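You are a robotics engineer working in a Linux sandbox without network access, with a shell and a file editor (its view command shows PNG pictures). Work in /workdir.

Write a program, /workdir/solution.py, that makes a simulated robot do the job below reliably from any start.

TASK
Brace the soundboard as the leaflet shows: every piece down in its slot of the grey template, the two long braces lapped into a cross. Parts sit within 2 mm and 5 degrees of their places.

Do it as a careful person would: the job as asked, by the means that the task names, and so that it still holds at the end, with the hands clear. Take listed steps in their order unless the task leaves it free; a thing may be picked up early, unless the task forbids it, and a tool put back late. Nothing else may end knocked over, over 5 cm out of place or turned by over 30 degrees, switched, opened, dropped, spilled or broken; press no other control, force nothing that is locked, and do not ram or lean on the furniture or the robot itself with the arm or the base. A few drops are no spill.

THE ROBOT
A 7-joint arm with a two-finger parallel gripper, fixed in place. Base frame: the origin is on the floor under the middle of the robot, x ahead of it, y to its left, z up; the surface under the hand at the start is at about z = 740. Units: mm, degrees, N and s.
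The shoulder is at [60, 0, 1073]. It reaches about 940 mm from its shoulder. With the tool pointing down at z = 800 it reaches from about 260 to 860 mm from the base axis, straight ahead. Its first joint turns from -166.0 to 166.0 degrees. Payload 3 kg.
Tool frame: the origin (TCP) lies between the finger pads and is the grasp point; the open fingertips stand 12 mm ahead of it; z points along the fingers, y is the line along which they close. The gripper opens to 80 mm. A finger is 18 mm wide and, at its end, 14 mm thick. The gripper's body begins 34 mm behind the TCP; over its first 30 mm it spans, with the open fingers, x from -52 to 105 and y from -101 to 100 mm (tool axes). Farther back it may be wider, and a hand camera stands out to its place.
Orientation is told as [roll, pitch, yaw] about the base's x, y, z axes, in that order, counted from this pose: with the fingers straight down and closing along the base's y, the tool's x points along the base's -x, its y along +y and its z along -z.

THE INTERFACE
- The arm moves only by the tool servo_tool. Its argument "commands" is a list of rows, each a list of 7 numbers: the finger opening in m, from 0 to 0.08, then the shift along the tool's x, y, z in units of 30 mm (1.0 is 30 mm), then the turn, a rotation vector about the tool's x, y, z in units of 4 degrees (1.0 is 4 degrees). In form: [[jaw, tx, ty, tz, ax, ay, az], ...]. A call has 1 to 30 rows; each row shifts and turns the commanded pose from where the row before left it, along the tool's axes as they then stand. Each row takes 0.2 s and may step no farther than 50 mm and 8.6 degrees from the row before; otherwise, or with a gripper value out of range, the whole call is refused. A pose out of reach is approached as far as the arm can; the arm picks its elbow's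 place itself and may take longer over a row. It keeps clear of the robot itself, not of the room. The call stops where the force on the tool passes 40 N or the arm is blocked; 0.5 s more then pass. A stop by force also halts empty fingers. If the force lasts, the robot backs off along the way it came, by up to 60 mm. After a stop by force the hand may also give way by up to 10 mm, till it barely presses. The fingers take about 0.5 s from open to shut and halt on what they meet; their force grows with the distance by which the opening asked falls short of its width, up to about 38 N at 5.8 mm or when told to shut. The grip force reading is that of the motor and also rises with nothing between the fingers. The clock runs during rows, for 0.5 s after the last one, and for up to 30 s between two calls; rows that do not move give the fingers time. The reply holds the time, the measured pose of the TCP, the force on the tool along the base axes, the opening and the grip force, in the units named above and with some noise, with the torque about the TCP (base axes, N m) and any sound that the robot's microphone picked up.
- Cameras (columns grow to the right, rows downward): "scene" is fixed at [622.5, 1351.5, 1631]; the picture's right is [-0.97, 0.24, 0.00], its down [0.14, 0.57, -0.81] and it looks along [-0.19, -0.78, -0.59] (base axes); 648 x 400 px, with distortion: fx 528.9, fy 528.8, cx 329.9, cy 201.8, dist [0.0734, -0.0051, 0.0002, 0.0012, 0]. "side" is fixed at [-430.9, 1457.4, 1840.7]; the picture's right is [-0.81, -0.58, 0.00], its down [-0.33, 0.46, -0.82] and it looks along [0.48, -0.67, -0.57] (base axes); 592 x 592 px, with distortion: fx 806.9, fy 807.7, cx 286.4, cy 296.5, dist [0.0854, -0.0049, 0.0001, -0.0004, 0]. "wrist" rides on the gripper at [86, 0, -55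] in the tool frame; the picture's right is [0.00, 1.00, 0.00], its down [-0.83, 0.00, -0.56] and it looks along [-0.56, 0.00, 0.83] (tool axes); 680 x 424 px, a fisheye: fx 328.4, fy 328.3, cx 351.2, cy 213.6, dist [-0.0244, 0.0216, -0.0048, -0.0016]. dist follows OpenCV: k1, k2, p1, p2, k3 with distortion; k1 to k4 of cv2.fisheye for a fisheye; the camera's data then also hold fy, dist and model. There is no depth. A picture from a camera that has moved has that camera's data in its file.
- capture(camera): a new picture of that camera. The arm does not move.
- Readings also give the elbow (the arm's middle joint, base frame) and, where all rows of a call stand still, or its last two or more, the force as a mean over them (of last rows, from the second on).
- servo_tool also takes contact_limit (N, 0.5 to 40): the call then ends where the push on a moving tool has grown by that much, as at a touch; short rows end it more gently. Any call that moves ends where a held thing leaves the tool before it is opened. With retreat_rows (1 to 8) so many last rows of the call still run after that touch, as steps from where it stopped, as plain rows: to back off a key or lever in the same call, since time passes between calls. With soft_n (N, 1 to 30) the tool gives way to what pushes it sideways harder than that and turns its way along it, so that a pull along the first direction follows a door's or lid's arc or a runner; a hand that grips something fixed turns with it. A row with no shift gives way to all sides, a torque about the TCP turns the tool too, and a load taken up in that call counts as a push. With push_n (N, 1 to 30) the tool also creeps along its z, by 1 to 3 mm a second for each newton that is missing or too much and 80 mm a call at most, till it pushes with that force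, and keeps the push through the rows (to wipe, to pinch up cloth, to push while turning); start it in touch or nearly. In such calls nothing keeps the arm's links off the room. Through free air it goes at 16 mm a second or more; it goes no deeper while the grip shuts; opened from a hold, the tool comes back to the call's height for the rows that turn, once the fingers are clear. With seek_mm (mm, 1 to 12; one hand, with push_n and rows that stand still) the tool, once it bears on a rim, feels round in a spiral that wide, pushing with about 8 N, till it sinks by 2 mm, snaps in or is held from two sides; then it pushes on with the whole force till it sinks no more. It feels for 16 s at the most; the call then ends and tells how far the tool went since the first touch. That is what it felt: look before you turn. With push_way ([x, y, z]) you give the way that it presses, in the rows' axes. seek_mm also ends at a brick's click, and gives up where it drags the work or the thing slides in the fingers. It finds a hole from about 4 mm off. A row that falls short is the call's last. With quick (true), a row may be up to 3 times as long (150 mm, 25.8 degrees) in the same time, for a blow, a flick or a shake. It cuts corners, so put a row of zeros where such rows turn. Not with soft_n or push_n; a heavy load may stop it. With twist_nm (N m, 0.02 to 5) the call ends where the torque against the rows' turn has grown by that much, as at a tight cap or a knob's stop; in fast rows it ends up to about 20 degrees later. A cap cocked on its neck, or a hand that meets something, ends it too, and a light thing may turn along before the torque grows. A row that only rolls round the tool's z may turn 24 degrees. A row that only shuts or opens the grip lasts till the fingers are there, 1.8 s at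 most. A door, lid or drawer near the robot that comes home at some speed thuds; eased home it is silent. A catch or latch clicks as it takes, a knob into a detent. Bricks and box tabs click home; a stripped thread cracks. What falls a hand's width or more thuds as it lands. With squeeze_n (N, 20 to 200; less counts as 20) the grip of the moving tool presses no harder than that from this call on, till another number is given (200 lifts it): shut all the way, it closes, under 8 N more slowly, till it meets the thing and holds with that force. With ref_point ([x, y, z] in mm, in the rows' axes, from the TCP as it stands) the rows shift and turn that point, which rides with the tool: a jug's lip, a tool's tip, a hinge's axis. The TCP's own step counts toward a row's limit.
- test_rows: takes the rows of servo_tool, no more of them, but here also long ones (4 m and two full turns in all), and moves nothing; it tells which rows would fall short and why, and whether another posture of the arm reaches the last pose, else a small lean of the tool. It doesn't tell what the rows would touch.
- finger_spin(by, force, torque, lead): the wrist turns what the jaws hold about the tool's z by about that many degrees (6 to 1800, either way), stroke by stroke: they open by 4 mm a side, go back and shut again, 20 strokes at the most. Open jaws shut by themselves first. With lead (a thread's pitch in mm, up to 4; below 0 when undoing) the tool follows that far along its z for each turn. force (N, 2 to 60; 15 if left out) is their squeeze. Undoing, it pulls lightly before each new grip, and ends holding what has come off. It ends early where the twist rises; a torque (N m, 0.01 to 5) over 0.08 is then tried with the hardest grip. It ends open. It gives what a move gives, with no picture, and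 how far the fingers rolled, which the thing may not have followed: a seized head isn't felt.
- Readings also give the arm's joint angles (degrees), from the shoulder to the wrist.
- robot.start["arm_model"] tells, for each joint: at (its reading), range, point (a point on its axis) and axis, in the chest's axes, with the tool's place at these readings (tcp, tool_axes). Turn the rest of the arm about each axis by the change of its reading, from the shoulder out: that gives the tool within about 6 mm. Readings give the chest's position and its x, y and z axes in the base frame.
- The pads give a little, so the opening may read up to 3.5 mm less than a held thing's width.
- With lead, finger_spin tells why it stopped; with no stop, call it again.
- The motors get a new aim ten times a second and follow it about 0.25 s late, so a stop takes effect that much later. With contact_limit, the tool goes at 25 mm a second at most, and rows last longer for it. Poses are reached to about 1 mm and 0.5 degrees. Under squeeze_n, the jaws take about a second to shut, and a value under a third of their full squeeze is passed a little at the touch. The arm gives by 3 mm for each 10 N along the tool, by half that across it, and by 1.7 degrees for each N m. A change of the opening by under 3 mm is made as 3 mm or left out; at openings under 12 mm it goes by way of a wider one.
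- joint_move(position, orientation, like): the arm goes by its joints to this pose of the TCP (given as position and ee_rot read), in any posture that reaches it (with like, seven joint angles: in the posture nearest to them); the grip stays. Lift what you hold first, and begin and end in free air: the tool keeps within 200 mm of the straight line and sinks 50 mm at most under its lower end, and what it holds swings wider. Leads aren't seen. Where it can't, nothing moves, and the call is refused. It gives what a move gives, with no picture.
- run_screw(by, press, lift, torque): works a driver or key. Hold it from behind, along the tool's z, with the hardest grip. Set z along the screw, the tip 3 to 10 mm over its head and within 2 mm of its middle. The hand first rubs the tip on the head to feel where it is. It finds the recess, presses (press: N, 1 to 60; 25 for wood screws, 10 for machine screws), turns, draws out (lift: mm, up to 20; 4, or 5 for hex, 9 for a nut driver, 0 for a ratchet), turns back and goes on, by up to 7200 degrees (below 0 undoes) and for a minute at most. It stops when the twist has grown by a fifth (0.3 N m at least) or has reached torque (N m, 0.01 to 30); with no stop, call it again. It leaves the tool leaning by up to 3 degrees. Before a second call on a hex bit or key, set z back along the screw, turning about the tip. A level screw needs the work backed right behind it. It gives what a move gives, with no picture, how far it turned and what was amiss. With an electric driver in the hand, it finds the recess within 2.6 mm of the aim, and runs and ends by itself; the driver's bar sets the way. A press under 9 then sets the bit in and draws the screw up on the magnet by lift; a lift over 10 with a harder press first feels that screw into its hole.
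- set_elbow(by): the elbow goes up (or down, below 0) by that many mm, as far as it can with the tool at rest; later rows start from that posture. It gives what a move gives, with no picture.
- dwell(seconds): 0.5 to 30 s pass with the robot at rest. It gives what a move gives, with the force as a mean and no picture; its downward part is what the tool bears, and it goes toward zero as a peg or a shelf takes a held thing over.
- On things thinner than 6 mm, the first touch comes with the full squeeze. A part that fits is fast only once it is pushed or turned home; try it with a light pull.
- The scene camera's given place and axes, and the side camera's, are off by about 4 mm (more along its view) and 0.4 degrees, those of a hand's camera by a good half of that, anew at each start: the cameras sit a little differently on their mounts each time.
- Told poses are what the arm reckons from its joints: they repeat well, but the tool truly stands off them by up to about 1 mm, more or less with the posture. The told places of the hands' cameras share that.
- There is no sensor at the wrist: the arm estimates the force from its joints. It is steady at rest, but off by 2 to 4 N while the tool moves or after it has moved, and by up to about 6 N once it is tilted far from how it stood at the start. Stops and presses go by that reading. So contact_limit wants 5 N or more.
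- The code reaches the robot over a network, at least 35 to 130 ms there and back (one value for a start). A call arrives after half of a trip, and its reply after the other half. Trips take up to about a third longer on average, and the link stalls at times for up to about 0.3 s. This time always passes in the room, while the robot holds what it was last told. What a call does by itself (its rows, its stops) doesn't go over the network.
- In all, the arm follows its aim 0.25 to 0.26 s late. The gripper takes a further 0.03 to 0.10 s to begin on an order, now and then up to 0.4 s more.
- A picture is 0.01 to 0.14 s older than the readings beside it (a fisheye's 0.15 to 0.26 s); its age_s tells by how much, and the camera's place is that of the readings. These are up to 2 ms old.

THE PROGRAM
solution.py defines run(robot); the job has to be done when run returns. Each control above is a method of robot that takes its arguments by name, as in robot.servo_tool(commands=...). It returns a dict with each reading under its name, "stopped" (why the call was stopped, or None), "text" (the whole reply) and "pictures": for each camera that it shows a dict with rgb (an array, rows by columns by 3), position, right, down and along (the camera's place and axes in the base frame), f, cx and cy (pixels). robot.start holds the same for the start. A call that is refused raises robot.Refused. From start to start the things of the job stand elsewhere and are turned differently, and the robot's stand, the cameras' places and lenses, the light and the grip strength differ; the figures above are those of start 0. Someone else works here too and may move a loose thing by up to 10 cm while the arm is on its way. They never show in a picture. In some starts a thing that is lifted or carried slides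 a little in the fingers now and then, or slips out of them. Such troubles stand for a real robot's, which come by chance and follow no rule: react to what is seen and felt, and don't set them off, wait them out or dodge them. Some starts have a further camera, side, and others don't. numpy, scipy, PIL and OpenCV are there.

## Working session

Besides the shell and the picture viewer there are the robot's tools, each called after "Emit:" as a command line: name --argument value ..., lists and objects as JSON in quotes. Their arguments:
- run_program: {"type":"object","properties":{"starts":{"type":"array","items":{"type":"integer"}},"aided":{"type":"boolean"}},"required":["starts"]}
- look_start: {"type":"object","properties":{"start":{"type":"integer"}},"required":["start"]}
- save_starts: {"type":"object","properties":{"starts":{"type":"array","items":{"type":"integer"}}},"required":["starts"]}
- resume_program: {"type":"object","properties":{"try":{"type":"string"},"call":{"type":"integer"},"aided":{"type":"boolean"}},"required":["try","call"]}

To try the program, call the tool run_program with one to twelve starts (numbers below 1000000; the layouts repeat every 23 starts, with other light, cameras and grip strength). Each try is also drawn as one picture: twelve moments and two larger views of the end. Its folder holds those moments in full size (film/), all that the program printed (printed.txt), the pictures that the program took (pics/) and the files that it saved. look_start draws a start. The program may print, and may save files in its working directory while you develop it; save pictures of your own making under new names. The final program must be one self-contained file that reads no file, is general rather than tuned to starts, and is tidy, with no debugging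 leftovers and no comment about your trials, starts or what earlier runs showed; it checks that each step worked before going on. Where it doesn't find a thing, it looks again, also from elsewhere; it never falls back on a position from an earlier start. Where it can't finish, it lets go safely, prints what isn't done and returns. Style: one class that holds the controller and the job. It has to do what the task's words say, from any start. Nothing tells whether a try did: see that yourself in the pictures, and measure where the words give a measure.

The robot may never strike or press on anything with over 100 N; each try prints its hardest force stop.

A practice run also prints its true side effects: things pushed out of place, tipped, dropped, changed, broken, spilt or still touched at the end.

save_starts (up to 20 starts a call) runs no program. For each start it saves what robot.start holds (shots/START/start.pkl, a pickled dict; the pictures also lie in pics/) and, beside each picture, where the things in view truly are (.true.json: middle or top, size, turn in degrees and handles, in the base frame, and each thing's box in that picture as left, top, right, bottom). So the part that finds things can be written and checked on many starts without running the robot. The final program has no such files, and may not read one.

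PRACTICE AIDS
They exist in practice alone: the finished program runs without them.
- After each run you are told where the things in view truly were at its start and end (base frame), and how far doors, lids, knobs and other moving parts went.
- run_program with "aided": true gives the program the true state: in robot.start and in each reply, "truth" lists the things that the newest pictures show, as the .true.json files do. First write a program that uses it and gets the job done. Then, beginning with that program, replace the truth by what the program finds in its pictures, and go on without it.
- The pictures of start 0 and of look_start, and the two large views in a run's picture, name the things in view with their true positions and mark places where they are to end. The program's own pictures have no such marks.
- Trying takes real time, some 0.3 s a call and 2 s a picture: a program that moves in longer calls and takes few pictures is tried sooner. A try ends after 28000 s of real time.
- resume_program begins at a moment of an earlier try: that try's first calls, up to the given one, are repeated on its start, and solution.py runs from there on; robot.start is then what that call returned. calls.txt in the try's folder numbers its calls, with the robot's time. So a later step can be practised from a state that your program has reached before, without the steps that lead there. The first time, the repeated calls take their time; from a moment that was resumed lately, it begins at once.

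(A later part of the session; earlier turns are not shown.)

View /workdir/view/a.png

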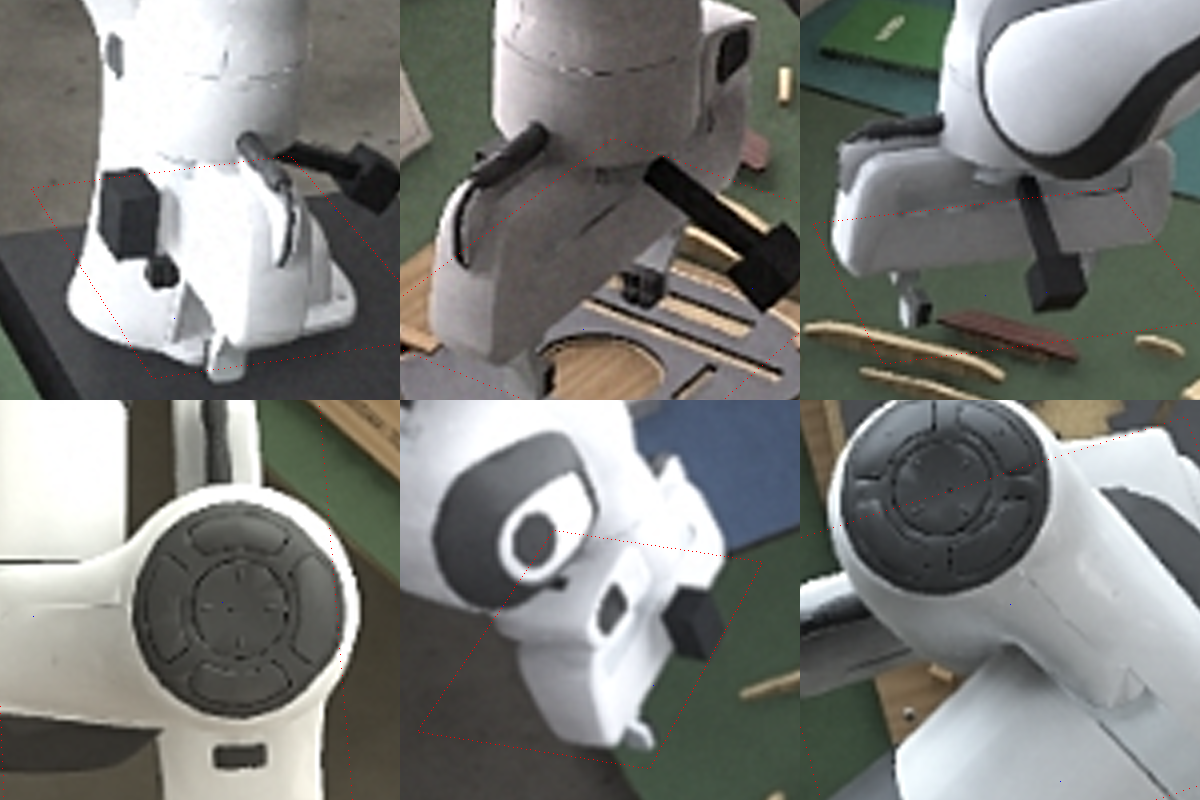

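```bash
cd /workdir; wc -l src/*.py; cat src/a_head.py
```

```text
  369 src/a_head.py
  215 src/b_fit.py
  254 src/c_job.py
  195 src/d_where.py
  449 src/e_work.py
   51 src/z_dev.py
 1533 total
"""Braces a soundboard: finds the template and the pieces with the hand camera and seats them in the leaflet's order.

Poses are 4x4 matrices in mm, angles are in degrees. The board's frame has its origin on the template's top where
the long braces cross, x toward the neck. A piece's frame lies in the middle of its underside, x along its length.
"""
import itertools
from contextlib import suppress
from types import SimpleNamespace

import cv2
import numpy as np
from numpy.lib.stride_tricks import sliding_window_view
from numpy.linalg import inv, norm
from scipy.spatial.transform import Rotation
from scipy.special import ndtr


# ---------------------------------------------------------------- poses and paths

def shift(x=0.0, y=0.0, z=0.0):
    pose = np.eye(4)
    pose[:3, 3] = x, y, z
    return pose


def turn(x=0.0, y=0.0, z=0.0):
    pose = np.eye(4)
    pose[:3, :3] = Rotation.from_rotvec([x, y, z], degrees=True).as_matrix()
    return pose


def nudge(six):
    return shift(*six[:3]) @ turn(*six[3:])


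def rotvec(pose):
    return Rotation.from_matrix(pose[:3, :3]).as_rotvec(degrees=True)


def heading(pose):
    return np.degrees(np.arctan2(pose[1, 0], pose[0, 0]))


def carry(pose, points):
    return np.asarray(points, float) @ pose[:3, :3].T + pose[:3, 3]


def at_height(pose, z):
    return shift(z=z - pose[2, 3]) @ pose


DOWN = np.diag([-1.0, 1.0, -1.0, 1.0])      # the tool with its fingers straight down
SHOULDER = np.array([60.0, 0.0, 1073.0])
CAMERA = np.array([86.0, 0.0, -55.0])       # in the tool's frame


def polar(pose, near=45.0):
    """A tool pose as bearing, radius, height, wrist turn and two leans: the terms in which the arm travels."""
    x, y, _ = pose[:3, 3] - SHOULDER
    bearing = np.degrees(np.arctan2(y, x))
    quat = Rotation.from_matrix((pose @ DOWN)[:3, :3]).as_quat()
    yaw = np.degrees(2 * np.arctan2(quat[2], quat[3]))
    roll, pitch, _ = rotvec(turn(z=-yaw) @ pose @ DOWN)
    return np.array([bearing, np.hypot(x, y), pose[2, 3], (yaw - bearing - near + 180) % 360 + near - 180, roll, pitch])


def unpolar(bearing, radius, z, wrist=0.0, roll=0.0, pitch=0.0):
    return shift(*SHOULDER[:2]) @ turn(z=bearing) @ shift(radius, 0, z) @ turn(z=wrist) @ turn(roll, pitch) @ DOWN


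def eased(steps):
    """The shares of a way of so many full steps at which to be, starting and ending gently."""
    index = np.arange(1, int(steps) + 4)
    speeds = np.minimum(np.minimum(index, index[::-1]), 3)
    return np.cumsum(speeds) / speeds.sum()


def line(start, end, step):
    way, spin = end[:3, 3] - start[:3, 3], rotvec(inv(start) @ end)
    return [shift(*way * t) @ start @ turn(*spin * t) for t in eased(max(norm(way) / step, norm(spin) / min(step, 6)))]


def arc(stations, step):
    """The poses along a way round the shoulder through stations in polar terms."""
    poses = []
    for a, b in zip(stations, stations[1:]):
        d = b - a
        way = norm([np.radians(d[0]) * max(a[1], b[1]), d[1], d[2]])
        spin = abs(d[0] + d[3]) + norm(d[4:]) + abs(d[3]) * np.radians(max(norm(a[4:]), norm(b[4:])))
        if way + spin > 0.01:
            poses += [unpolar(*(a + d * t)) for t in eased(max(way / step, spin / min(8, step / 4)))]
    return poses


def stretch(pose):
    """How far the wrist is from the shoulder with the tool at this pose."""
    flange = carry(pose, [0, 0, -207])
    inward = SHOULDER - flange
    inward -= pose[:3, 2] * (inward @ pose[:3, 2])
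    return norm(flange + 88 * inward / norm(inward) - SHOULDER)


def in_reach(pose, limit=710):
    return norm((pose[:3, 3] - SHOULDER)[:2]) > 245 and stretch(pose) < limit


def strain(pose):
    """How near the wrist is to the ends of its turn with the tool at this pose."""
    return max(abs(polar(pose)[3] - 45) - 150, 0)


def hand_points(jaw):
    """Points on the fingers, the hand and the wrist, in the tool's frame."""
    finger = [(0, 12), (4, 12), (9, 12), (14, 12), (15, -4), (21, -14), (30, -24)]
    fingers = [(x, side * (jaw / 2 + y), z) for side in (1, -1) for x in (-9, -4.5, 0, 4.5, 9) for y, z in finger]
    body = subdivide(flat([(-52, -101), (105, -101), (105, 101), (-52, 101)]), 8)[0]
    wrist = [carry(turn(z=angle), (75, 0, z)) for angle in range(0, 360, 30) for z in (-160, -220, -280)]
    return np.vstack([fingers, body - [0, 0, 34], body / 2 - [0, 0, 34], body[::3] - [0, 0, 110], wrist])


def clearance(pose, points, floor):
    points = carry(pose, points)
    return (points[:, 2] - floor(points)).min()


# ---------------------------------------------------------------- the kit

def prism(near, far):
    """Points along the edges of the prism between two like polygons, with the normals of the faces that meet there."""
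    near, far = np.array(near, float), np.array(far, float)
    axis = (far[0] - near[0]) / norm(far[0] - near[0])
    sides = np.cross(np.roll(near, -1, 0) - near, axis)
    sides *= np.sign((sides * near).sum()) / norm(sides, axis=1)[:, None]
    edges = []
    for i, side in enumerate(sides):
        j = (i + 1) % len(near)
        edges += [(near[i], near[j], side, -axis), (far[i], far[j], side, axis)]
        if sides[j] @ (near[i] - near[j]) < 0:
            edges.append((near[j], far[j], side, sides[j]))
    rows = []
    for a, b, first, second in edges:
        count = int(np.clip(norm(b - a) / 1.5, 3, 20 + norm(b - a) / 8))
        rows += [(a + (b - a) * t, (b - a) / norm(b - a), first, second) for t in (np.arange(count) + 0.5) / count]
    points, along, first, second = np.array(rows).transpose(1, 0, 2)
    return dict(points=points, along=along, first=first, second=second, corners=np.vstack([near, far]))


def kind(name, near, far, tone, holds, tips, twins):
    """holds: places along it where it is best taken; tips: the fingertips' height over its underside then;
    twins: the turns that leave it looking the same."""
    shape = prism(near, far)
    length, width, height = np.ptp(shape['corners'], axis=0)
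    return SimpleNamespace(name=name, length=length, width=width, height=height, tone=tone, holds=holds, tips=tips,
                           twins=twins, **shape)


def bar(name, width, profile, holds, tips, tone='pale'):
    """A bar by its side view; half of that will do where both ends are alike."""
    alike = min(x for x, _ in profile) > 0
    if alike:
        profile = profile + [(-x, z) for x, z in profile[::-1]]
    near, far = ([(x, side * width / 2, z) for x, z in profile] for side in (-1, 1))
    return kind(name, near, far, tone, holds, tips, [np.eye(4), turn(z=180)] if alike else [np.eye(4)])


LAP = 35.0
SCALLOPS = [(15, 16), (-10, 11.5), (-40, 10.5), (-70, 14.5), (-100, 9), (-140, 6), (-140, 0)]
TAPER = [(140, 0), (140, 5.5), (75, 16)]
PLATE_FACE = [(-64, -15), (64, -15), (64, -8), (41, 15), (-41, 15), (-64, -8)]

PLATE = kind('bridge plate', [(*p, 0) for p in PLATE_FACE], [(*p, 4) for p in PLATE_FACE], 'dark', [23, -23], 1.7, [np.eye(4)])
LOW_CROSS = bar('top-notched cross brace', 7, TAPER + [(39, 16), (39, 8), (31, 8), (31, 16)] + SCALLOPS, [64, -68], 7)
HIGH_CROSS = bar('bottom-notched cross brace', 7, TAPER + SCALLOPS + [(31, 0), (31, 8), (39, 8), (39, 0)], [64, -68], 7)
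LONG_TONE = bar('long tone bar', 7, [(80, 0), (80, 5.5), (52, 11.5), (27, 14)], [8, -8], 7)
SHORT_TONE = bar('short tone bar', 7, [(60, 0), (60, 5.5), (39, 11.5), (20, 14)], [0], 7)
FINGER = bar('finger brace', 7, [(21, 0), (21, 7), (15, 10.7), (9, 12)], [0], 6.5)
GRAFT = bar('neck graft', 18, [(50, 0), (50, 8)], [0], 4.0)
THICK = bar('thick cross bar', 11, [(90, 0), (90, 6.5), (70, 14.5), (50, 17)], [15, -15], 10)
TAIL = bar('tail block', 14, [(26, 0), (26, 30)], [0], 16, 'dark')

SLOT_DEPTH, SLOT_PLAY, END_PLAY = 5.0, 0.4, 0.55
BASE_TOP, MAT_TOP, CLAMP_TOP = -8.0, -20.0, 11.0                    # heights over the template's top
BASE = [(-238, -165), (207, -165), (207, 165), (-238, 165)]
CLAMPS = [(31, 110, 90), (180, 101, 48), (-196, 123, 132)]          # place and direction, mirrored on the other side
SOUND_HOLE = 70.0, 39.0
OUTLINE = [184, 186, 187, 184, 166, 134, 109, 99, 100, 106, 121, 143, 166, 188, 207, 217, 219, 217, 215]
LEAFLET = np.array([(x, y, z) for x in (-210, 210) for y, z in ((0, 0), (139, 265), (193, 0))], float)
PLATE_REST = bar('rest', 24, [(40, 0), (40, 11)], [], 0)
STEPS = [(PLATE, -71, 0, -90), (LOW_CROSS, -24.75, -24.75, 45), (HIGH_CROSS, -24.75, 24.75, -45),
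         (LONG_TONE, -125, 5, -76), (SHORT_TONE, -163.1, -5, -76),
         (FINGER, -28.28, 73.54, 45), (FINGER, -56.57, 101.82, 45), (FINGER, -28.28, -73.54, -45),
         (FINGER, -56.57, -101.82, -45), (FINGER, 92, 53, 0), (FINGER, 92, -53, 0),
         (GRAFT, 156.8, 0, 90), (THICK, 127, 0, 90), (TAIL, -200.1, 0, 90)]


def rectangle(length, width):
    return np.array([(-1, -1, 0), (1, -1, 0), (1, 1, 0), (-1, 1, 0)]) * [length / 2, width / 2, 0]


def flat(polygon, z=0.0):
    return np.c_[np.array(polygon, float)[:, :2], np.full(len(polygon), z)]


def slot_rim(piece):
    """The rim of a piece's slot in the piece's frame, counter-clockwise. The plate's has reliefs for the fingers."""
    if piece is not PLATE:
        return flat(rectangle(piece.length + 2 * END_PLAY, piece.width + 2 * SLOT_PLAY), SLOT_DEPTH)
    half = [(12, -29), (12, -15.5), (64.5, -15.5), (64.5, -7.8), (41.2, 15.5), (12, 15.5), (12, 29)]
    return flat(half + [(-x, y) for x, y in half[::-1]], SLOT_DEPTH)


def template_outline(grow=0.0):
    angles = np.radians(np.arange(0, 360, 10))
    radii = np.r_[OUTLINE, OUTLINE[-2:0:-1]] + grow
    return flat(np.c_[radii * np.cos(angles), radii * np.sin(angles)])


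def sound_hole():
    angles = np.radians(np.arange(0, 360, 9))
    return flat(np.c_[SOUND_HOLE[0] + SOUND_HOLE[1] * np.cos(angles), SOUND_HOLE[1] * np.sin(angles)])


def clamp_outlines():
    return [carry(shift(x, side * y) @ turn(z=side * yaw), rectangle(42, 16)) for x, y, yaw in CLAMPS for side in (1, -1)]


def subdivide(polygon, step):
    """Points along a closed polygon and the direction of its side at each."""
    points, along = [], []
    for a, b in zip(polygon, np.roll(polygon, -1, 0)):
        count = max(int(norm(b - a) / step), 1)
        points += [a + (b - a) * t for t in (np.arange(count) + 0.5) / count]
        along += [(b - a) / norm(b - a)] * count
    return np.array(points), np.array(along)


def rests(piece):
    """The ways a piece can lie, as its poses over the middle of its footprint; the upright ones come first."""
    ends = [np.eye(4)] if len(piece.twins) == 2 else [np.eye(4), turn(z=180)]
    sides = [] if piece.width > piece.height else [90] if piece is TAIL else [90, -90]
    return ends + [end @ shift(z=piece.width / 2) @ turn(roll) @ shift(z=-piece.height / 2) for end in ends for roll in sides]


def nearest_rest(piece, pose):
    """The way of lying that is nearest to this pose, with the piece's length along x."""
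    return max((rest for rest in rests(piece) if rest[0, 0] > 0), key=lambda rest: abs(rest[2, 2] * pose[2, 2]) + rest[2, 1] * pose[2, 1])


def between_jaws(piece, grip, axis):
    """The piece's points on the two faces that the jaws meet when they shut along one of its axes, in the tool's frame."""
    points = carry(grip, piece.points)
    near = abs(points[:, 0]) < 8
    if not near.any():
        return None
    across = piece.points[near, axis]
    return points[near][across < across.min() + 0.6], points[near][across > across.max() - 0.6]


def squeezed(piece, grip, axis):
    """The piece's pose in the tool's frame once the jaws have turned its faces to theirs and centred it, and its width."""
    swing = np.cross(grip[:3, axis] * np.sign(grip[1, axis]), [0, 1, 0])
    grip = shift(z=9) @ turn(*np.degrees(swing / np.sinc(np.arcsin(norm(swing)) / np.pi))) @ shift(z=-9) @ grip
    across = np.vstack(between_jaws(piece, grip, axis))[:, 1]
    return shift(y=-(across.min() + across.max()) / 2) @ grip, np.ptp(across)


def chunks(piece):
    """The piece as short convex stretches, each a set of points."""
    points = np.vstack([piece.points, piece.corners])
    ends = np.linspace(-piece.length / 2, piece.length / 2, int(piece.length / 20) + 2)
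    return [points[(points[:, 0] > a - 4) & (points[:, 0] < b + 4)] for a, b in zip(ends, ends[1:])]


# ---------------------------------------------------------------- pictures

def as_view(picture):
    pose = np.eye(4)
    pose[:3] = np.c_[picture['right'], picture['down'], picture['along'], picture['position']]
    rgb = cv2.GaussianBlur(picture['rgb'].astype(np.float32), (0, 0), 0.6) + 2
    red, green, blue = np.log(rgb).transpose(2, 0, 1)
    return SimpleNamespace(lens=picture, told=pose, pose=pose, rgb=rgb, light=green, red=red - green, blue=blue - green,
                           clear=np.ones(green.shape, np.uint8), floor=0.0)


def project(view, points):
    lens = view.lens
    x, y, z = np.moveaxis((points - view.pose[:3, 3]) @ view.pose[:3, :3], -1, 0)
    k = lens.get('dist', [0.0] * 5)
    if lens.get('model') == 'fisheye':
        radius = np.hypot(x, y) + 1e-9
        angle = np.arctan2(radius, z)
        a2 = np.minimum(angle, 1.5) ** 2
        scale = angle * (1 + a2 * (k[0] + a2 * (k[1] + a2 * (k[2] + a2 * k[3])))) / radius
    else:
        z = np.maximum(z, 0.7 * np.hypot(x, y))
        r2 = (x * x + y * y) / z ** 2
        scale = (1 + r2 * (k[0] + r2 * k[1])) / z
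    return np.stack([lens['cx'] + lens['f'] * x * scale, lens['cy'] + lens.get('fy', lens['f']) * y * scale], -1)


def sample(image, pixels):
    return cv2.remap(image, pixels.astype(np.float32), None, cv2.INTER_LINEAR)


def paint(image, pixels, value):
    cv2.fillPoly(image, [np.round(np.asarray(pixels) * 8).astype(np.int32)], value, shift=3)


def hull(pixels):
    return cv2.convexHull(np.asarray(pixels, np.float32))[:, 0]


def ground(low, high, z, step):
    """A level grid of points: columns run along x, rows along y."""
    x, y = np.meshgrid(np.arange(low[0], high[0], step), np.arange(low[1], high[1], step))
    return np.dstack([x, y, np.full_like(x, z)]).astype(float)


def board_pattern(yaw, step):
    """The board's colours from above as log(red/green) and log(blue/green) over the mat's, and where they are known."""
    size = int(620 / step) | 1
    pattern = np.zeros((size, size, 3), np.float32)

    def fill(polygon, colour):
        paint(pattern, carry(turn(z=yaw), flat(polygon))[:, :2] / step + size // 2, (*colour, 1.0))

    fill(np.array(BASE) * 1.08, (0.0, 0.0))
    fill(BASE, (0.36, -0.08))
    fill(template_outline(), (0.17, 0.26))
    fill(sound_hole(), (0.36, -0.08))
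    for piece, x, y, angle in STEPS:
        fill(carry(shift(x, y) @ turn(z=angle), slot_rim(piece) * [1, 0.7, 1]), (0.3, -0.05))
    return pattern


def bareness(points):
    """How far these points of the board's frame lie inside the template's plain grey, up to 5 mm."""
    plain = np.zeros((500, 500), np.uint8)
    paint(plain, template_outline()[:, :2] + 250, 1)
    for gap in [sound_hole()] + [carry(shift(x, y) @ turn(z=yaw), slot_rim(piece)) for piece, x, y, yaw in STEPS]:
        paint(plain, gap[:, :2] + 250, 0)
    return np.minimum(sample(cv2.distanceTransform(plain, cv2.DIST_L2, 3), points[..., :2] + 250), 5)


def spot_board(view, low, high, z, step, yaws):
    """The best match of the board's colours in a picture: its likeness (up to 1) and its pose."""
    grid = ground(low, high, z, step)
    pixels = project(view, grid)
    seen = (sample(view.clear, pixels) > 0).astype(np.float32)
    colours = [np.clip(sample(cv2.blur(c, (3, 3)), pixels), -0.5, 0.5) * seen for c in (view.red, view.blue)]
    best = 0.0, None

    def total(image, weights):
        return cv2.filter2D(image, -1, np.ascontiguousarray(weights), borderType=cv2.BORDER_CONSTANT)

    for yaw in yaws:
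        *pattern, known = board_pattern(yaw, step).transpose(2, 0, 1)
        area = total(seen, known) + 1
        shared = seen_spread = pattern_spread = 0
        for colour, wanted in zip(colours, pattern):
            seen_sum, wanted_sum = total(colour, known), total(seen, wanted)
            shared += total(colour, wanted) - seen_sum * wanted_sum / area
            seen_spread += total(colour ** 2, known) - seen_sum ** 2 / area
            pattern_spread += ((wanted - wanted.sum() / known.sum()) ** 2 * known).sum()
        likeness = shared / np.sqrt((np.maximum(seen_spread, 0) + 1) * pattern_spread)
        cell = np.unravel_index(likeness.argmax(), likeness.shape)
        if likeness[cell] > best[0]:
            best = likeness[cell], shift(*grid[cell]) @ turn(z=yaw)
    return best
```

```bash
cd /workdir; cat src/b_fit.py src/c_job.py
```

```text
def cross_section(view, image, points, along, outward, steps):
    """The image across each of a model's edge points, from inside out: the points' pixels, the way out, the values."""
    pixels = project(view, points)
    tangent = project(view, points + 0.2 * along) - pixels
    tangent /= norm(tangent, axis=1)[:, None] + 1e-9
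    normal = tangent[:, ::-1] * [-1, 1]
    normal *= np.sign(((project(view, points + 0.2 * outward) - pixels) * normal).sum(1))[:, None]
    spots = pixels[:, None] + steps[:, None] * normal[:, None]
    return pixels, normal, sum(sample(image, spots + side * tangent[:, None]) for side in (-0.6, 0.6)) / 2


def strongest(response, reach):
    """For rows sampled each half pixel from -reach to reach: the offset and height of the best peak near the middle."""
    steps, rows = np.linspace(-reach, reach, response.shape[1])[1:-1], np.arange(len(response))
    before, middle, after = response[:, :-2], response[:, 1:-1], response[:, 2:]
    peaks = np.where((middle >= before) & (middle > after), middle, 0)
    best = (np.minimum(peaks, 1) * np.exp(-(steps / reach) ** 2 / 2)).argmax(1)
    before, middle, after = before[rows, best], middle[rows, best], after[rows, best]
    return steps[best] + np.clip(0.25 * (before - after) / (before - 2 * middle + after - 1e-9), -0.5, 0.5), peaks[rows, best]


def beside(image, pixels, normal, offset, distances):
    return sample(image, pixels[:, None] + np.add.outer(offset, distances)[..., None] * normal[:, None]).T


def edges_at(view, pixels, normal, offset, good):
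    visible = beside(view.clear, pixels, normal, 0 * offset, [-2, 2]).all(0)
    found = good & visible & beside(view.clear, pixels, normal, offset, [-2, 2]).all(0)
    return SimpleNamespace(view=view, visible=visible, found=found, offset=offset, normal=normal[found],
                           pixels=(pixels + offset[:, None] * normal)[found])


def find_edges(view, image, points, along, outward, reach):
    """Looks across a piece's edges for where the image drops from 1 to 0, then for the steepest change of colour there."""
    pixels, normal, values = cross_section(view, image, points, along, outward, np.arange(-reach - 3.5, reach + 3.6, 0.5))
    taps = np.arange(-2.5, 2.6, 0.5)
    offset, drop = strongest(sliding_window_view(values, len(taps), axis=1) @ (-taps * np.exp(-taps ** 2 / 2)), reach + 1)
    inside, outside = beside(view.light, pixels, normal, offset, [-1.5, 1.5])
    offset -= 0.6 * np.clip(inside - outside, -1.5, 1.5)        # blur lets the brighter side's colour reach farther
    colours = beside(view.rgb, pixels, normal, offset, np.arange(-3.5, 3.6, 0.5))
    slope = norm(colours[:, 4:] - colours[:, :-4], axis=0).T
    offset += strongest(slope / (slope.max(1, keepdims=True) + 1), 2.5)[0] * (slope.max(1) > slope[:, [0, -1]].max(1))
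    return edges_at(view, pixels, normal, offset, drop > 0.4)


def misfit(view, points, edges):
    return ((project(view, points[edges.found]) - edges.pixels) * edges.normal).sum(1)


def settle(errors, guess, spread, tolerance):
    """One robust least-squares step for parameters that are expected within spread of zero."""
    base = errors(guess)
    if len(base) < 4:
        return guess
    slopes = np.array([(errors(guess + 0.01 * unit) - base) / 0.01 for unit in np.eye(len(guess))]).T
    prior = 1 / np.square(spread)
    step = np.zeros(len(guess))
    for _ in range(6):
        weighted = slopes.T / (1 + ((base + slopes @ step) / tolerance) ** 2) ** 2
        step = -np.linalg.solve(weighted @ slopes + np.diag(prior), weighted @ base + prior * guess)
    return guess + step


def contour(piece, pose, view):
    """The piece's edge points that bound it in this view, with their directions and the way out."""
    sight = carry(inv(pose), view.pose[:3, 3]) - piece.points
    first, second = (sight * piece.first).sum(1), (sight * piece.second).sum(1)
    slant = norm(np.cross(sight, piece.along), axis=1) / norm(sight, axis=1)
    keep = (first * second < 0) & (slant > 0.35) & (carry(pose, piece.points)[:, 2] > view.floor)
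    axes = pose[:3, :3].T
    return piece.points[keep], piece.along[keep] @ axes, (piece.first + piece.second)[keep] @ axes


def trace(piece, pose, views, reach):
    for view in views:
        points, along, outward = contour(piece, pose, view)
        if len(points):
            yield points, find_edges(view, getattr(view, piece.tone), carry(pose, points), along, outward, reach)


def fit_piece(piece, pose, views, spread, reaches=(10, 6, 3, 2)):
    """Moves a piece's pose onto its outlines in the views; spread is the play along and about its level axes."""
    frame = shift(*carry(pose, [0, 0, piece.height / 2])) @ turn(z=heading(pose))
    local = inv(frame) @ pose
    change = np.zeros(6)
    for reach in reaches:
        traced = list(trace(piece, frame @ nudge(change) @ local, views, reach))

        def errors(six):
            moved = frame @ nudge(six) @ local
            return np.concatenate([[]] + [misfit(edges.view, carry(moved, points), edges) for points, edges in traced])

        change = settle(errors, change, spread, 0.5 * reach)
    return frame @ nudge(change) @ local


def agreement(piece, pose, views):
    """How much of the piece's outline the views bear out, from 0 to 1. Its ends and its notch count extra."""
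    places, hits, total = [[]], [[]], 0
    for points, edges in trace(piece, pose, views, 3):
        total += len(points)
        places.append(points[edges.visible, 0])
        hits.append((edges.found * np.exp(-(edges.offset / 1.5) ** 2))[edges.visible])
    x, hits = np.concatenate(places), np.concatenate(hits)
    if len(hits) < 8:
        return 0.0
    parts = [x < 0.5 - piece.length / 2, x > piece.length / 2 - 0.5, abs(x - 35) < 3.5]
    score = 0.55 * hits.mean() + sum(0.15 * hits[part if part.any() else slice(None)].mean() for part in parts)
    return score * min(1.0, 0.3 + 2 * len(hits) / total)


def filling(piece, pose, views):
    """How much of the piece's inside has its tone in the views, from 0 to 1."""
    inside = carry(pose, piece.points * [0.92, 0.6, 0.85] + [0, 0, 1])
    hits = [[0.5]]
    for view in views:
        pixels = project(view, inside)[None]
        toned = (sample(getattr(view, piece.tone), pixels) > 0.4) & (sample(view.painted, pixels) == 0)
        hits.append(toned[(sample(view.clear, pixels) > 0) & (inside[:, 2] > view.floor)])
    return np.concatenate(hits).mean()


def slot_edges(slots):
    """Points along the rims of these slots, their directions and the way out of the slot."""
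    rims = [carry(shift(x, y, -SLOT_DEPTH) @ turn(z=yaw), slot_rim(piece)) for piece, x, y, yaw in (STEPS[i] for i in slots)]
    points, along = (np.vstack(part) for part in zip(*[subdivide(rim, 1.5) for rim in rims]))
    keep = np.hypot(points[:, 0], points[:, 1]) > 8
    return points[keep], along[keep], np.cross(along[keep], [0, 0, 1])


def trace_slots(view, board, slots, reach):
    """Finds the slots' rims as the passage from the floor, over the dark wall where that shows, to the template."""
    points, along, outward = slot_edges(slots)
    world, axes = carry(board, points), board[:3, :3].T
    taps = np.arange(-3, 3.1, 0.5)
    pixels, normal, values = cross_section(view, view.rgb, world, along @ axes, outward @ axes,
                                           np.arange(-reach - 3, reach + 3.1, 0.5))
    wall = np.maximum(((pixels - project(view, world - [0, 0, SLOT_DEPTH])) * normal).sum(1), 0)
    floor = ndtr(-(taps + wall[:, None]) / 1.05)
    top = ndtr(taps / 1.05) + 0.3 * (ndtr(-taps / 1.05) - floor)
    basis = np.linalg.qr(np.dstack([top, floor + 1e-6]))[0]
    windows = sliding_window_view(values.astype(float), len(taps), axis=1)
    left = (windows ** 2).sum((2, 3)) - ((windows @ basis[:, None]) ** 2).sum((2, 3))
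    contrast = windows.var(3).sum(2) * len(taps)
    grey_outside = beside(view.wood, pixels, normal, np.zeros(len(points)), np.arange(-reach, reach + 0.1, 0.5) + 3).T < 0.35
    offset, match = strongest((1 - (left + 100) / (contrast + 1)) * grey_outside, reach)
    return points, edges_at(view, pixels, normal, offset, match > 0.8)


def hull_of(points):
    return flat(hull(points[:, :2]), points[:, 2].max())


def shows(view, point):
    u, v = project(view, point)
    return 0 < u < view.clear.shape[1] and 0 < v < view.clear.shape[0]


def outlines(piece, pose, view):
    return [hull(project(view, carry(pose, chunk))) for chunk in chunks(piece)]


def masked(view, shapes, margin=2):
    """A copy of the view in which these polygons of pixels are left out."""
    hidden = np.zeros_like(view.clear)
    for shape in shapes:
        paint(hidden, shape, 1)
    hidden = cv2.dilate(hidden, np.ones((2 * margin + 1,) * 2, np.uint8))
    return SimpleNamespace(**{**vars(view), 'clear': view.clear & (1 - hidden)})


def seen_from_above(views, name, grid):
    """One layer for each view: its map of that name on a grid of points, NaN where it shows nothing."""
    layers = []
    for view in views:
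        pixels = project(view, grid)
        known = (sample(view.clear, pixels) > 0) & (norm(grid - view.pose[:3, 3], axis=2) < 620)
        layers.append(np.where(known, sample(getattr(view, name), pixels), np.nan))
    return np.array(layers)


def streaks(evidence, grid):
    """The blobs of a map, alone and joined across unknown cells, each as its middle, its direction and its length."""
    solid = (evidence > 0.55).astype(np.uint8)
    solid = cv2.morphologyEx(solid, cv2.MORPH_OPEN, np.ones((2, 2), np.uint8), anchor=(0, 0)) & solid
    bridges = cv2.dilate(solid, np.ones((13, 13), np.uint8)) & np.isnan(evidence)
    blobs = {}
    for cells in (solid, solid | bridges):
        _, labels, boxes, _ = cv2.connectedComponentsWithStats(cells)
        for label, (x, y, width, height, _) in list(enumerate(boxes))[1:]:
            box = np.s_[y:y + height, x:x + width]
            points = grid[box][(labels[box] == label) & (solid[box] > 0), :2]
            if 20 < len(points) < 4000:
                blobs[points.tobytes()] = points
    for points in blobs.values():
        middle = points.mean(0)
        way = np.linalg.svd(points - middle, full_matrices=False)[2][0]
        along = (points - middle) @ way
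        yield middle + way * (along.max() + along.min()) / 2, way, np.ptp(along) + 2


def fit_slots(view, board, slots, spread, reaches):
    """The board's pose as this one view has it, turned about the first of the slots, and the share of rim found."""
    pivot = board @ shift(*STEPS[slots[0]][1:3])
    local, change = inv(pivot) @ board, np.zeros(6)
    for reach in reaches:
        points, edges = trace_slots(view, pivot @ nudge(change) @ local, slots, reach)

        def errors(six):
            return misfit(view, carry(pivot @ nudge(six) @ local, points), edges)

        change = settle(errors, change, spread, 0.4 * reach)
    return pivot @ nudge(change) @ local, (abs(errors(change)) < 1).sum() / (edges.visible.sum() + 5)


# ---------------------------------------------------------------- the job

class Job:
    """The controller and the job. A step that goes wrong raises RuntimeError; it is then tried afresh."""

    def __init__(self, robot):
        self.robot = robot
        self.jaw = 80.0
        self.table = 740.0
        self.mount = np.eye(4)          # how the hand camera truly sits, against how it is told to
        self.board = self.leaflet = self.colours = self.bare = self.bench = None
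        self.loose, self.clutter, self.strays, self.refuted, self.seated = [], [], [], [], {}
        self.held = self.grip = None    # the thing in the fingers and its pose in the tool's frame
        self.restless, self.dice = False, np.random.default_rng(0)
        self.read(robot.start)
        self.resync()

    # ------------------------------------------------------------ moving

    def read(self, reply):
        self.at = shift(*reply['position']) @ DOWN
        self.at[:3, :3] = Rotation.from_euler('xyz', reply['ee_rot'], degrees=True).as_matrix() @ DOWN[:3, :3]
        self.width, self.wrist = reply['grip_width'], -reply['joint angles'][6]

    def resync(self):
        self.aim, self.doubt = self.at.copy(), np.eye(6) * 1e3

    def learn(self):
        """Rows add up on a commanded pose that is never told; readings in free air refine our copy of it.

        Tells whether the reading was near enough to that pose to be trusted.
        """
        effect = np.eye(6)
        effect[:3, 3:] = np.radians(np.cross(np.eye(3), self.aim[:3, 3])).T
        error = np.r_[self.at[:3, 3] - self.aim[:3, 3], rotvec(self.at @ inv(self.aim))]
        doubt = effect @ self.doubt @ effect.T + np.diag(np.square([0.05] * 3 + [0.03] * 3))
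        weight = inv(doubt + np.diag(np.square([0.35] * 3 + [0.2] * 3)))
        if error @ weight @ error > 80 or norm(error[:3]) > 10:
            note('   short', error, polar(self.at), stretch(self.aim))  #DEV
            return False
        self.aim = nudge(inv(effect) @ doubt @ weight @ error) @ self.aim
        self.doubt = inv(effect) @ (doubt - doubt @ weight @ doubt) @ inv(effect).T
        return True

    def send(self, poses, **options):
        """Runs the tool through these poses. Tells why it was stopped, if it was."""
        for first in range(0, len(poses), 30):
            part = poses[first:first + 30]
            steps = [inv(a) @ b for a, b in zip([self.aim] + part, part)]
            rows = [[self.jaw / 1000, *(s[:3, 3] / 30).tolist(), *(rotvec(s) / 4).tolist()] for s in steps]
            try:
                reply = self.robot.servo_tool(commands=rows, **options)
            except self.robot.Refused as refusal:
                raise RuntimeError(f'a move was refused ({refusal})') from refusal
            self.read(reply)
            if reply['stopped']:
                self.resync()
                if self.held and self.width < 3:
                    raise RuntimeError(f'the {self.held.piece.name} slipped out of the fingers')
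                return reply['stopped']
            self.aim = part[-1]
        return None

    def move(self, poses, **options):
        """A move through free air that ends at rest."""
        stopped = self.send(poses + poses[-1:] * 2, **options)
        if stopped:
            raise RuntimeError(stopped)
        if not self.learn():
            self.send([shift(z=z) @ self.aim for z in (2, 4, 2, 0, 0, 0)])      # the arm catches up only while it moves
            if not self.learn():
                self.resync()
                raise RuntimeError('the arm fell short of a pose')

    def trim(self, goal, point, slack):
        """The arm makes small moves only roughly: aims anew until a point of the tool is within slack of its goal."""
        for count in range(16):
            error = carry(inv(goal) @ self.at, point) - point
            if (abs(error) < np.multiply(slack, 1 + count / 12)).all():
                break
            wander = 0.7 * np.multiply(slack, np.sin(count * np.array([2.1, 1.3, 2.9])))
            self.send([self.aim @ shift(*(wander - 0.8 * error))] * 3)
        note('   trim', count, error, rotvec(inv(goal) @ self.at))  #DEV

    def set_jaw(self, opening):
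        self.jaw = float(np.clip(opening, 0, 80))
        self.send([self.aim] * 3)

    def body(self):
        points = hand_points(max(self.jaw, self.width))
        return np.vstack([points, carry(self.grip, self.held.piece.points)]) if self.held else points

    def travel(self, goal):
        """Goes up as far as needed, round the shoulder, nearer to it where the leaflet is in the way, and down."""
        floor, body = self.terrain(self.things(), 9), self.body()
        start, end = polar(self.aim, self.wrist), polar(goal)
        routes, step = [], 24 if self.held else 44
        for limit in sorted({min(r, max(start[1], end[1])) for r in (900, 780, 700, 640, 580, 520, 440, 360)}):
            stations = np.array([start, start, end, end])
            stations[1:3, 1] = np.minimum(stations[1:3, 1], limit)
            poses = [self.aim] + arc(stations, 22)
            cruise = max(pose[2, 3] - clearance(pose, body, floor) for pose in poses) + (13 if self.held else 18)
            stations[:, 2] = np.maximum(stations[:, 2], cruise)
            overboard = self.held is not None and any(self.overboard(pose @ self.grip) for pose in poses)
            poses = arc([start, *stations, end], step) + [goal]
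            beyond = max(map(stretch, poses)) > max(712, stretch(self.aim) + 1, stretch(goal) + 1)
            routes.append((cruise + 0.012 * step * len(poses) + 150 * overboard + 200 * beyond, poses))
        self.move(min(routes, key=lambda route: route[0])[1])

    def effort(self, pose):
        return abs(polar(pose)[3] - self.wrist) + 10 * strain(pose)

    def vantage(self, point, yaws, height, past=0):
        """A clear pose within reach that looks at a point, with the hand turned to one of these headings."""
        floor, body = self.terrain(self.things(), 4), hand_points(80)
        bearing = polar(shift(*point) @ DOWN)[0]
        for lean, extra in sorted(itertools.product((0, 10, 20, 30, 40, -15), (0, 25, 50, 90)), key=lambda o: abs(o[0]) + o[1] / 3):
            poses = [shift(*point) @ turn(z=bearing) @ turn(y=-lean) @ turn(z=yaw - bearing)
                     @ shift(past, 0, height + extra) @ DOWN for yaw in yaws]
            poses = [pose for pose in poses if in_reach(pose) and clearance(pose, body, floor) > 10]
            if poses:
                return min(poses, key=self.effort)
        return None

    # ------------------------------------------------------------ looking

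    def look(self, pose=None):
        if pose is not None:
            self.travel(pose)
        view = as_view(self.robot.capture(camera='wrist')['pictures']['wrist'])
        view.tool, view.width = self.at, self.width
        return self.develop(view)

    def develop(self, view):
        """Works out what in a picture is wood, pale or dark, and what the fingers hide."""
        view.pose = view.told @ self.mount
        rows, columns = np.indices(view.light.shape)
        gap = view.width / 2 - 0.3
        (_, top), (left, _), (right, _) = project(view, carry(view.tool, [(10, 0, 13), (-9, -gap, 12), (-9, gap, 12)]))
        between = (columns > left) & (columns < right)
        in_lens = np.hypot(columns - view.lens['cx'], rows - view.lens['cy']) < 325
        view.clear = (((rows < top - 8) | between) & in_lens).astype(np.uint8)
        if self.colours is not None:
            mat, grey, spruce, oak = self.colours
            colour = np.dstack([view.red, view.blue, view.light])
            woody = np.array([grey[1] - mat[1], mat[0] - grey[0], 0])
            glare = np.clip((np.exp(view.light) - 200) / 70, 0, 1)
            view.wood = ((colour - grey) @ woody / ((spruce - grey) @ woody) + glare).astype(np.float32)
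            view.mat = (norm((colour - mat)[..., :2], axis=2) / norm((grey - mat)[:2]) < 0.5).astype(np.float32)
            view.dark = np.clip((colour - grey) @ [4.5, 2.7, 0], -0.4, 1.5).astype(np.float32)
            view.painted = (view.red - grey[0] > 0.78).astype(np.uint8)
            oaken = cv2.GaussianBlur((colour - spruce) @ [1, 0, 0.04] / ((oak - spruce) @ [1, 0, 0.04]), (0, 0), 1.0)
            on_oak = np.zeros_like(view.wood)
            for polygon, value in [(flat(BASE, BASE_TOP), 1), (flat(BASE, MAT_TOP), 1), (template_outline(5), 0), (sound_hole(), 1)]:
                paint(on_oak, project(view, carry(self.board, subdivide(polygon, 10)[0])), value)
            view.pale = (view.wood * (1 - on_oak * np.clip(oaken, 0, 1))).astype(np.float32)
        return view

    def learn_colours(self, view):
        plate = carry(shift(*STEPS[0][1:3], -SLOT_DEPTH) @ turn(z=STEPS[0][3]), ground((-35, -6), (35, 7), 0, 2))
        patches = [subdivide(flat(BASE, MAT_TOP) * [1.1, 1.13, 1], 3)[0], subdivide(template_outline(-10), 3)[0],
                   plate.reshape(-1, 3), subdivide(flat(BASE, BASE_TOP) * [0.97, 0.96, 1], 3)[0]]
        colour = np.dstack([view.red, view.blue, view.light])
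        self.colours = []
        for patch in patches:
            pixels = project(view, carry(self.board, patch))[None]
            self.colours.append(np.median(sample(colour, pixels)[sample(view.clear, pixels) > 0], axis=0))

    def fit_board(self, views, spread, reaches):
        """Fits the template, and with it the camera's mount, to the slots in these views. Gives the share of rim found."""
        board, mount, change = self.board, self.mount, np.zeros(10)
        for reach in reaches:
            traced = [trace_slots(view, self.board, self.empty_slots(), reach) for view in views]

            def errors(x):
                self.board, self.mount = board @ shift(*x[:3]) @ turn(z=x[3]), mount @ nudge(x[4:])
                for view in views:
                    view.pose = view.told @ self.mount
                return np.concatenate([misfit(edges.view, carry(self.board, points), edges) for points, edges in traced])

            change = settle(errors, change, spread, 0.4 * reach)
            left = errors(change)
        return (abs(left) < 1).sum() / (sum(edges.visible.sum() for _, edges in traced) + 5)

    def find_board(self):
        """Spots the board in the pictures at hand, or else looks round for it, and then looks at it from above."""
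        pictures = self.robot.start['pictures']
        views = [as_view(pictures[name]) for name in ('scene', 'side') if name in pictures] + [self.look()]
        z = self.table - MAT_TOP
        for bearing in (0, 50, 100, -50, -100, 0):
            likeness, board = max((spot_board(view, (-600, -1000), (1000, 1000), z, 8, range(0, 360, 8)) for view in views),
                                  key=lambda match: match[0])
            if likeness > 0.4:
                towards, radius = polar(board @ DOWN)[:2]
                view, middle = self.look(unpolar(towards, radius - 45, z + 250)), board[:2, 3]
                yaws = [heading(board) + half + d for half in (0, 180) for d in range(-8, 9, 2)]
                likeness, self.board = spot_board(view, middle - 330, middle + 330, z, 2.5, yaws)
                if likeness > 0.55:
                    self.learn_colours(view)
                    if self.fit_board([self.develop(view)], [9, 9, 9, 3] + [1e-3] * 6, (5, 4, 3, 2)) > 0.4:
                        return view
                self.board = self.colours = None
            views = [self.look(unpolar(bearing, 380, self.table + 320))]
        raise RuntimeError('the template was not found')

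    def survey(self, offset=0.0):
        middle = polar(self.board @ DOWN)[0] + offset
        stations = [(b, 316) for b in (-54, -18, 18, 54)] + [(b, 600) for b in (56, 28, 0, -28, -56)]
        return [self.look(unpolar(middle + bearing, radius, self.table + 320)) for bearing, radius in stations]

    def feel_template(self):
        """Touches a bare spot of the template with the shut fingers and gives its height."""
        self.jaw = 0.0
        over = self.vantage(carry(self.board, (-32, 0, 0)), [heading(self.board) + 90, heading(self.board) - 90], 40)
        self.travel(over)
        self.move(line(over, shift(z=-14) @ over, 8))
        touched = self.send(line(self.aim, shift(z=-50) @ over, 0.8), contact_limit=6)
        self.send([shift(z=-1.5) @ self.aim] * 3)
        height = self.at[2, 3] - 12
        note('   probe', height, REC.log[-1][2]['force'])  #DEV
        self.move(line(self.aim, over, 8))
        self.jaw = 80.0
        if not touched:
            raise RuntimeError('the template was not felt where it was seen')
        return height

    def get_bearings(self):
        """Finds the board, the leaflet and the pieces, and measures on the way how the camera sits."""
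        self.board = self.colours = None
        self.loose, self.clutter = [], []
        views = [self.find_board()]
        views += self.survey()
        self.table = self.board[2, 3] + MAT_TOP
        self.find_leaflet(views)
        spots = [(-40, 0, 0), (-70, 0, 90), (-10, 0, 180), (10, 10, 270)]
        poses = [self.board @ shift(x, y, 75) @ turn(z=yaw) @ DOWN for x, y, yaw in spots]
        poses = [pose for pose in poses if in_reach(pose) and strain(pose) < 10]
        close = [self.look(pose) for pose in sorted(poses, key=lambda pose: polar(pose)[3])]
        spread = [9, 9, 9, 3, 3, 3, 3, 0.5, 0.5, 0.5]
        self.fit_board(views[:1] + close, spread, (12, 10, 8, 6, 4))
        if self.fit_board(views + close, spread, (4, 3, 2, 2)) < 0.4:
            raise RuntimeError('the slots were not made out')
        self.fit_board(close, [1e-3, 1e-3, 3] + [1e-3] * 7, (3, 2, 2))
        rise = shift(z=self.feel_template() - self.board[2, 3])
        self.board, self.mount = rise @ self.board, inv(close[0].told) @ rise @ close[0].pose
        self.table = self.board[2, 3] + MAT_TOP
        views = [self.develop(view) for view in views]
        self.find_leaflet(views)
        self.find_bench(views)
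        self.find_pieces(views, self.board[:3, 3], 720)
        self.find_strays()
```

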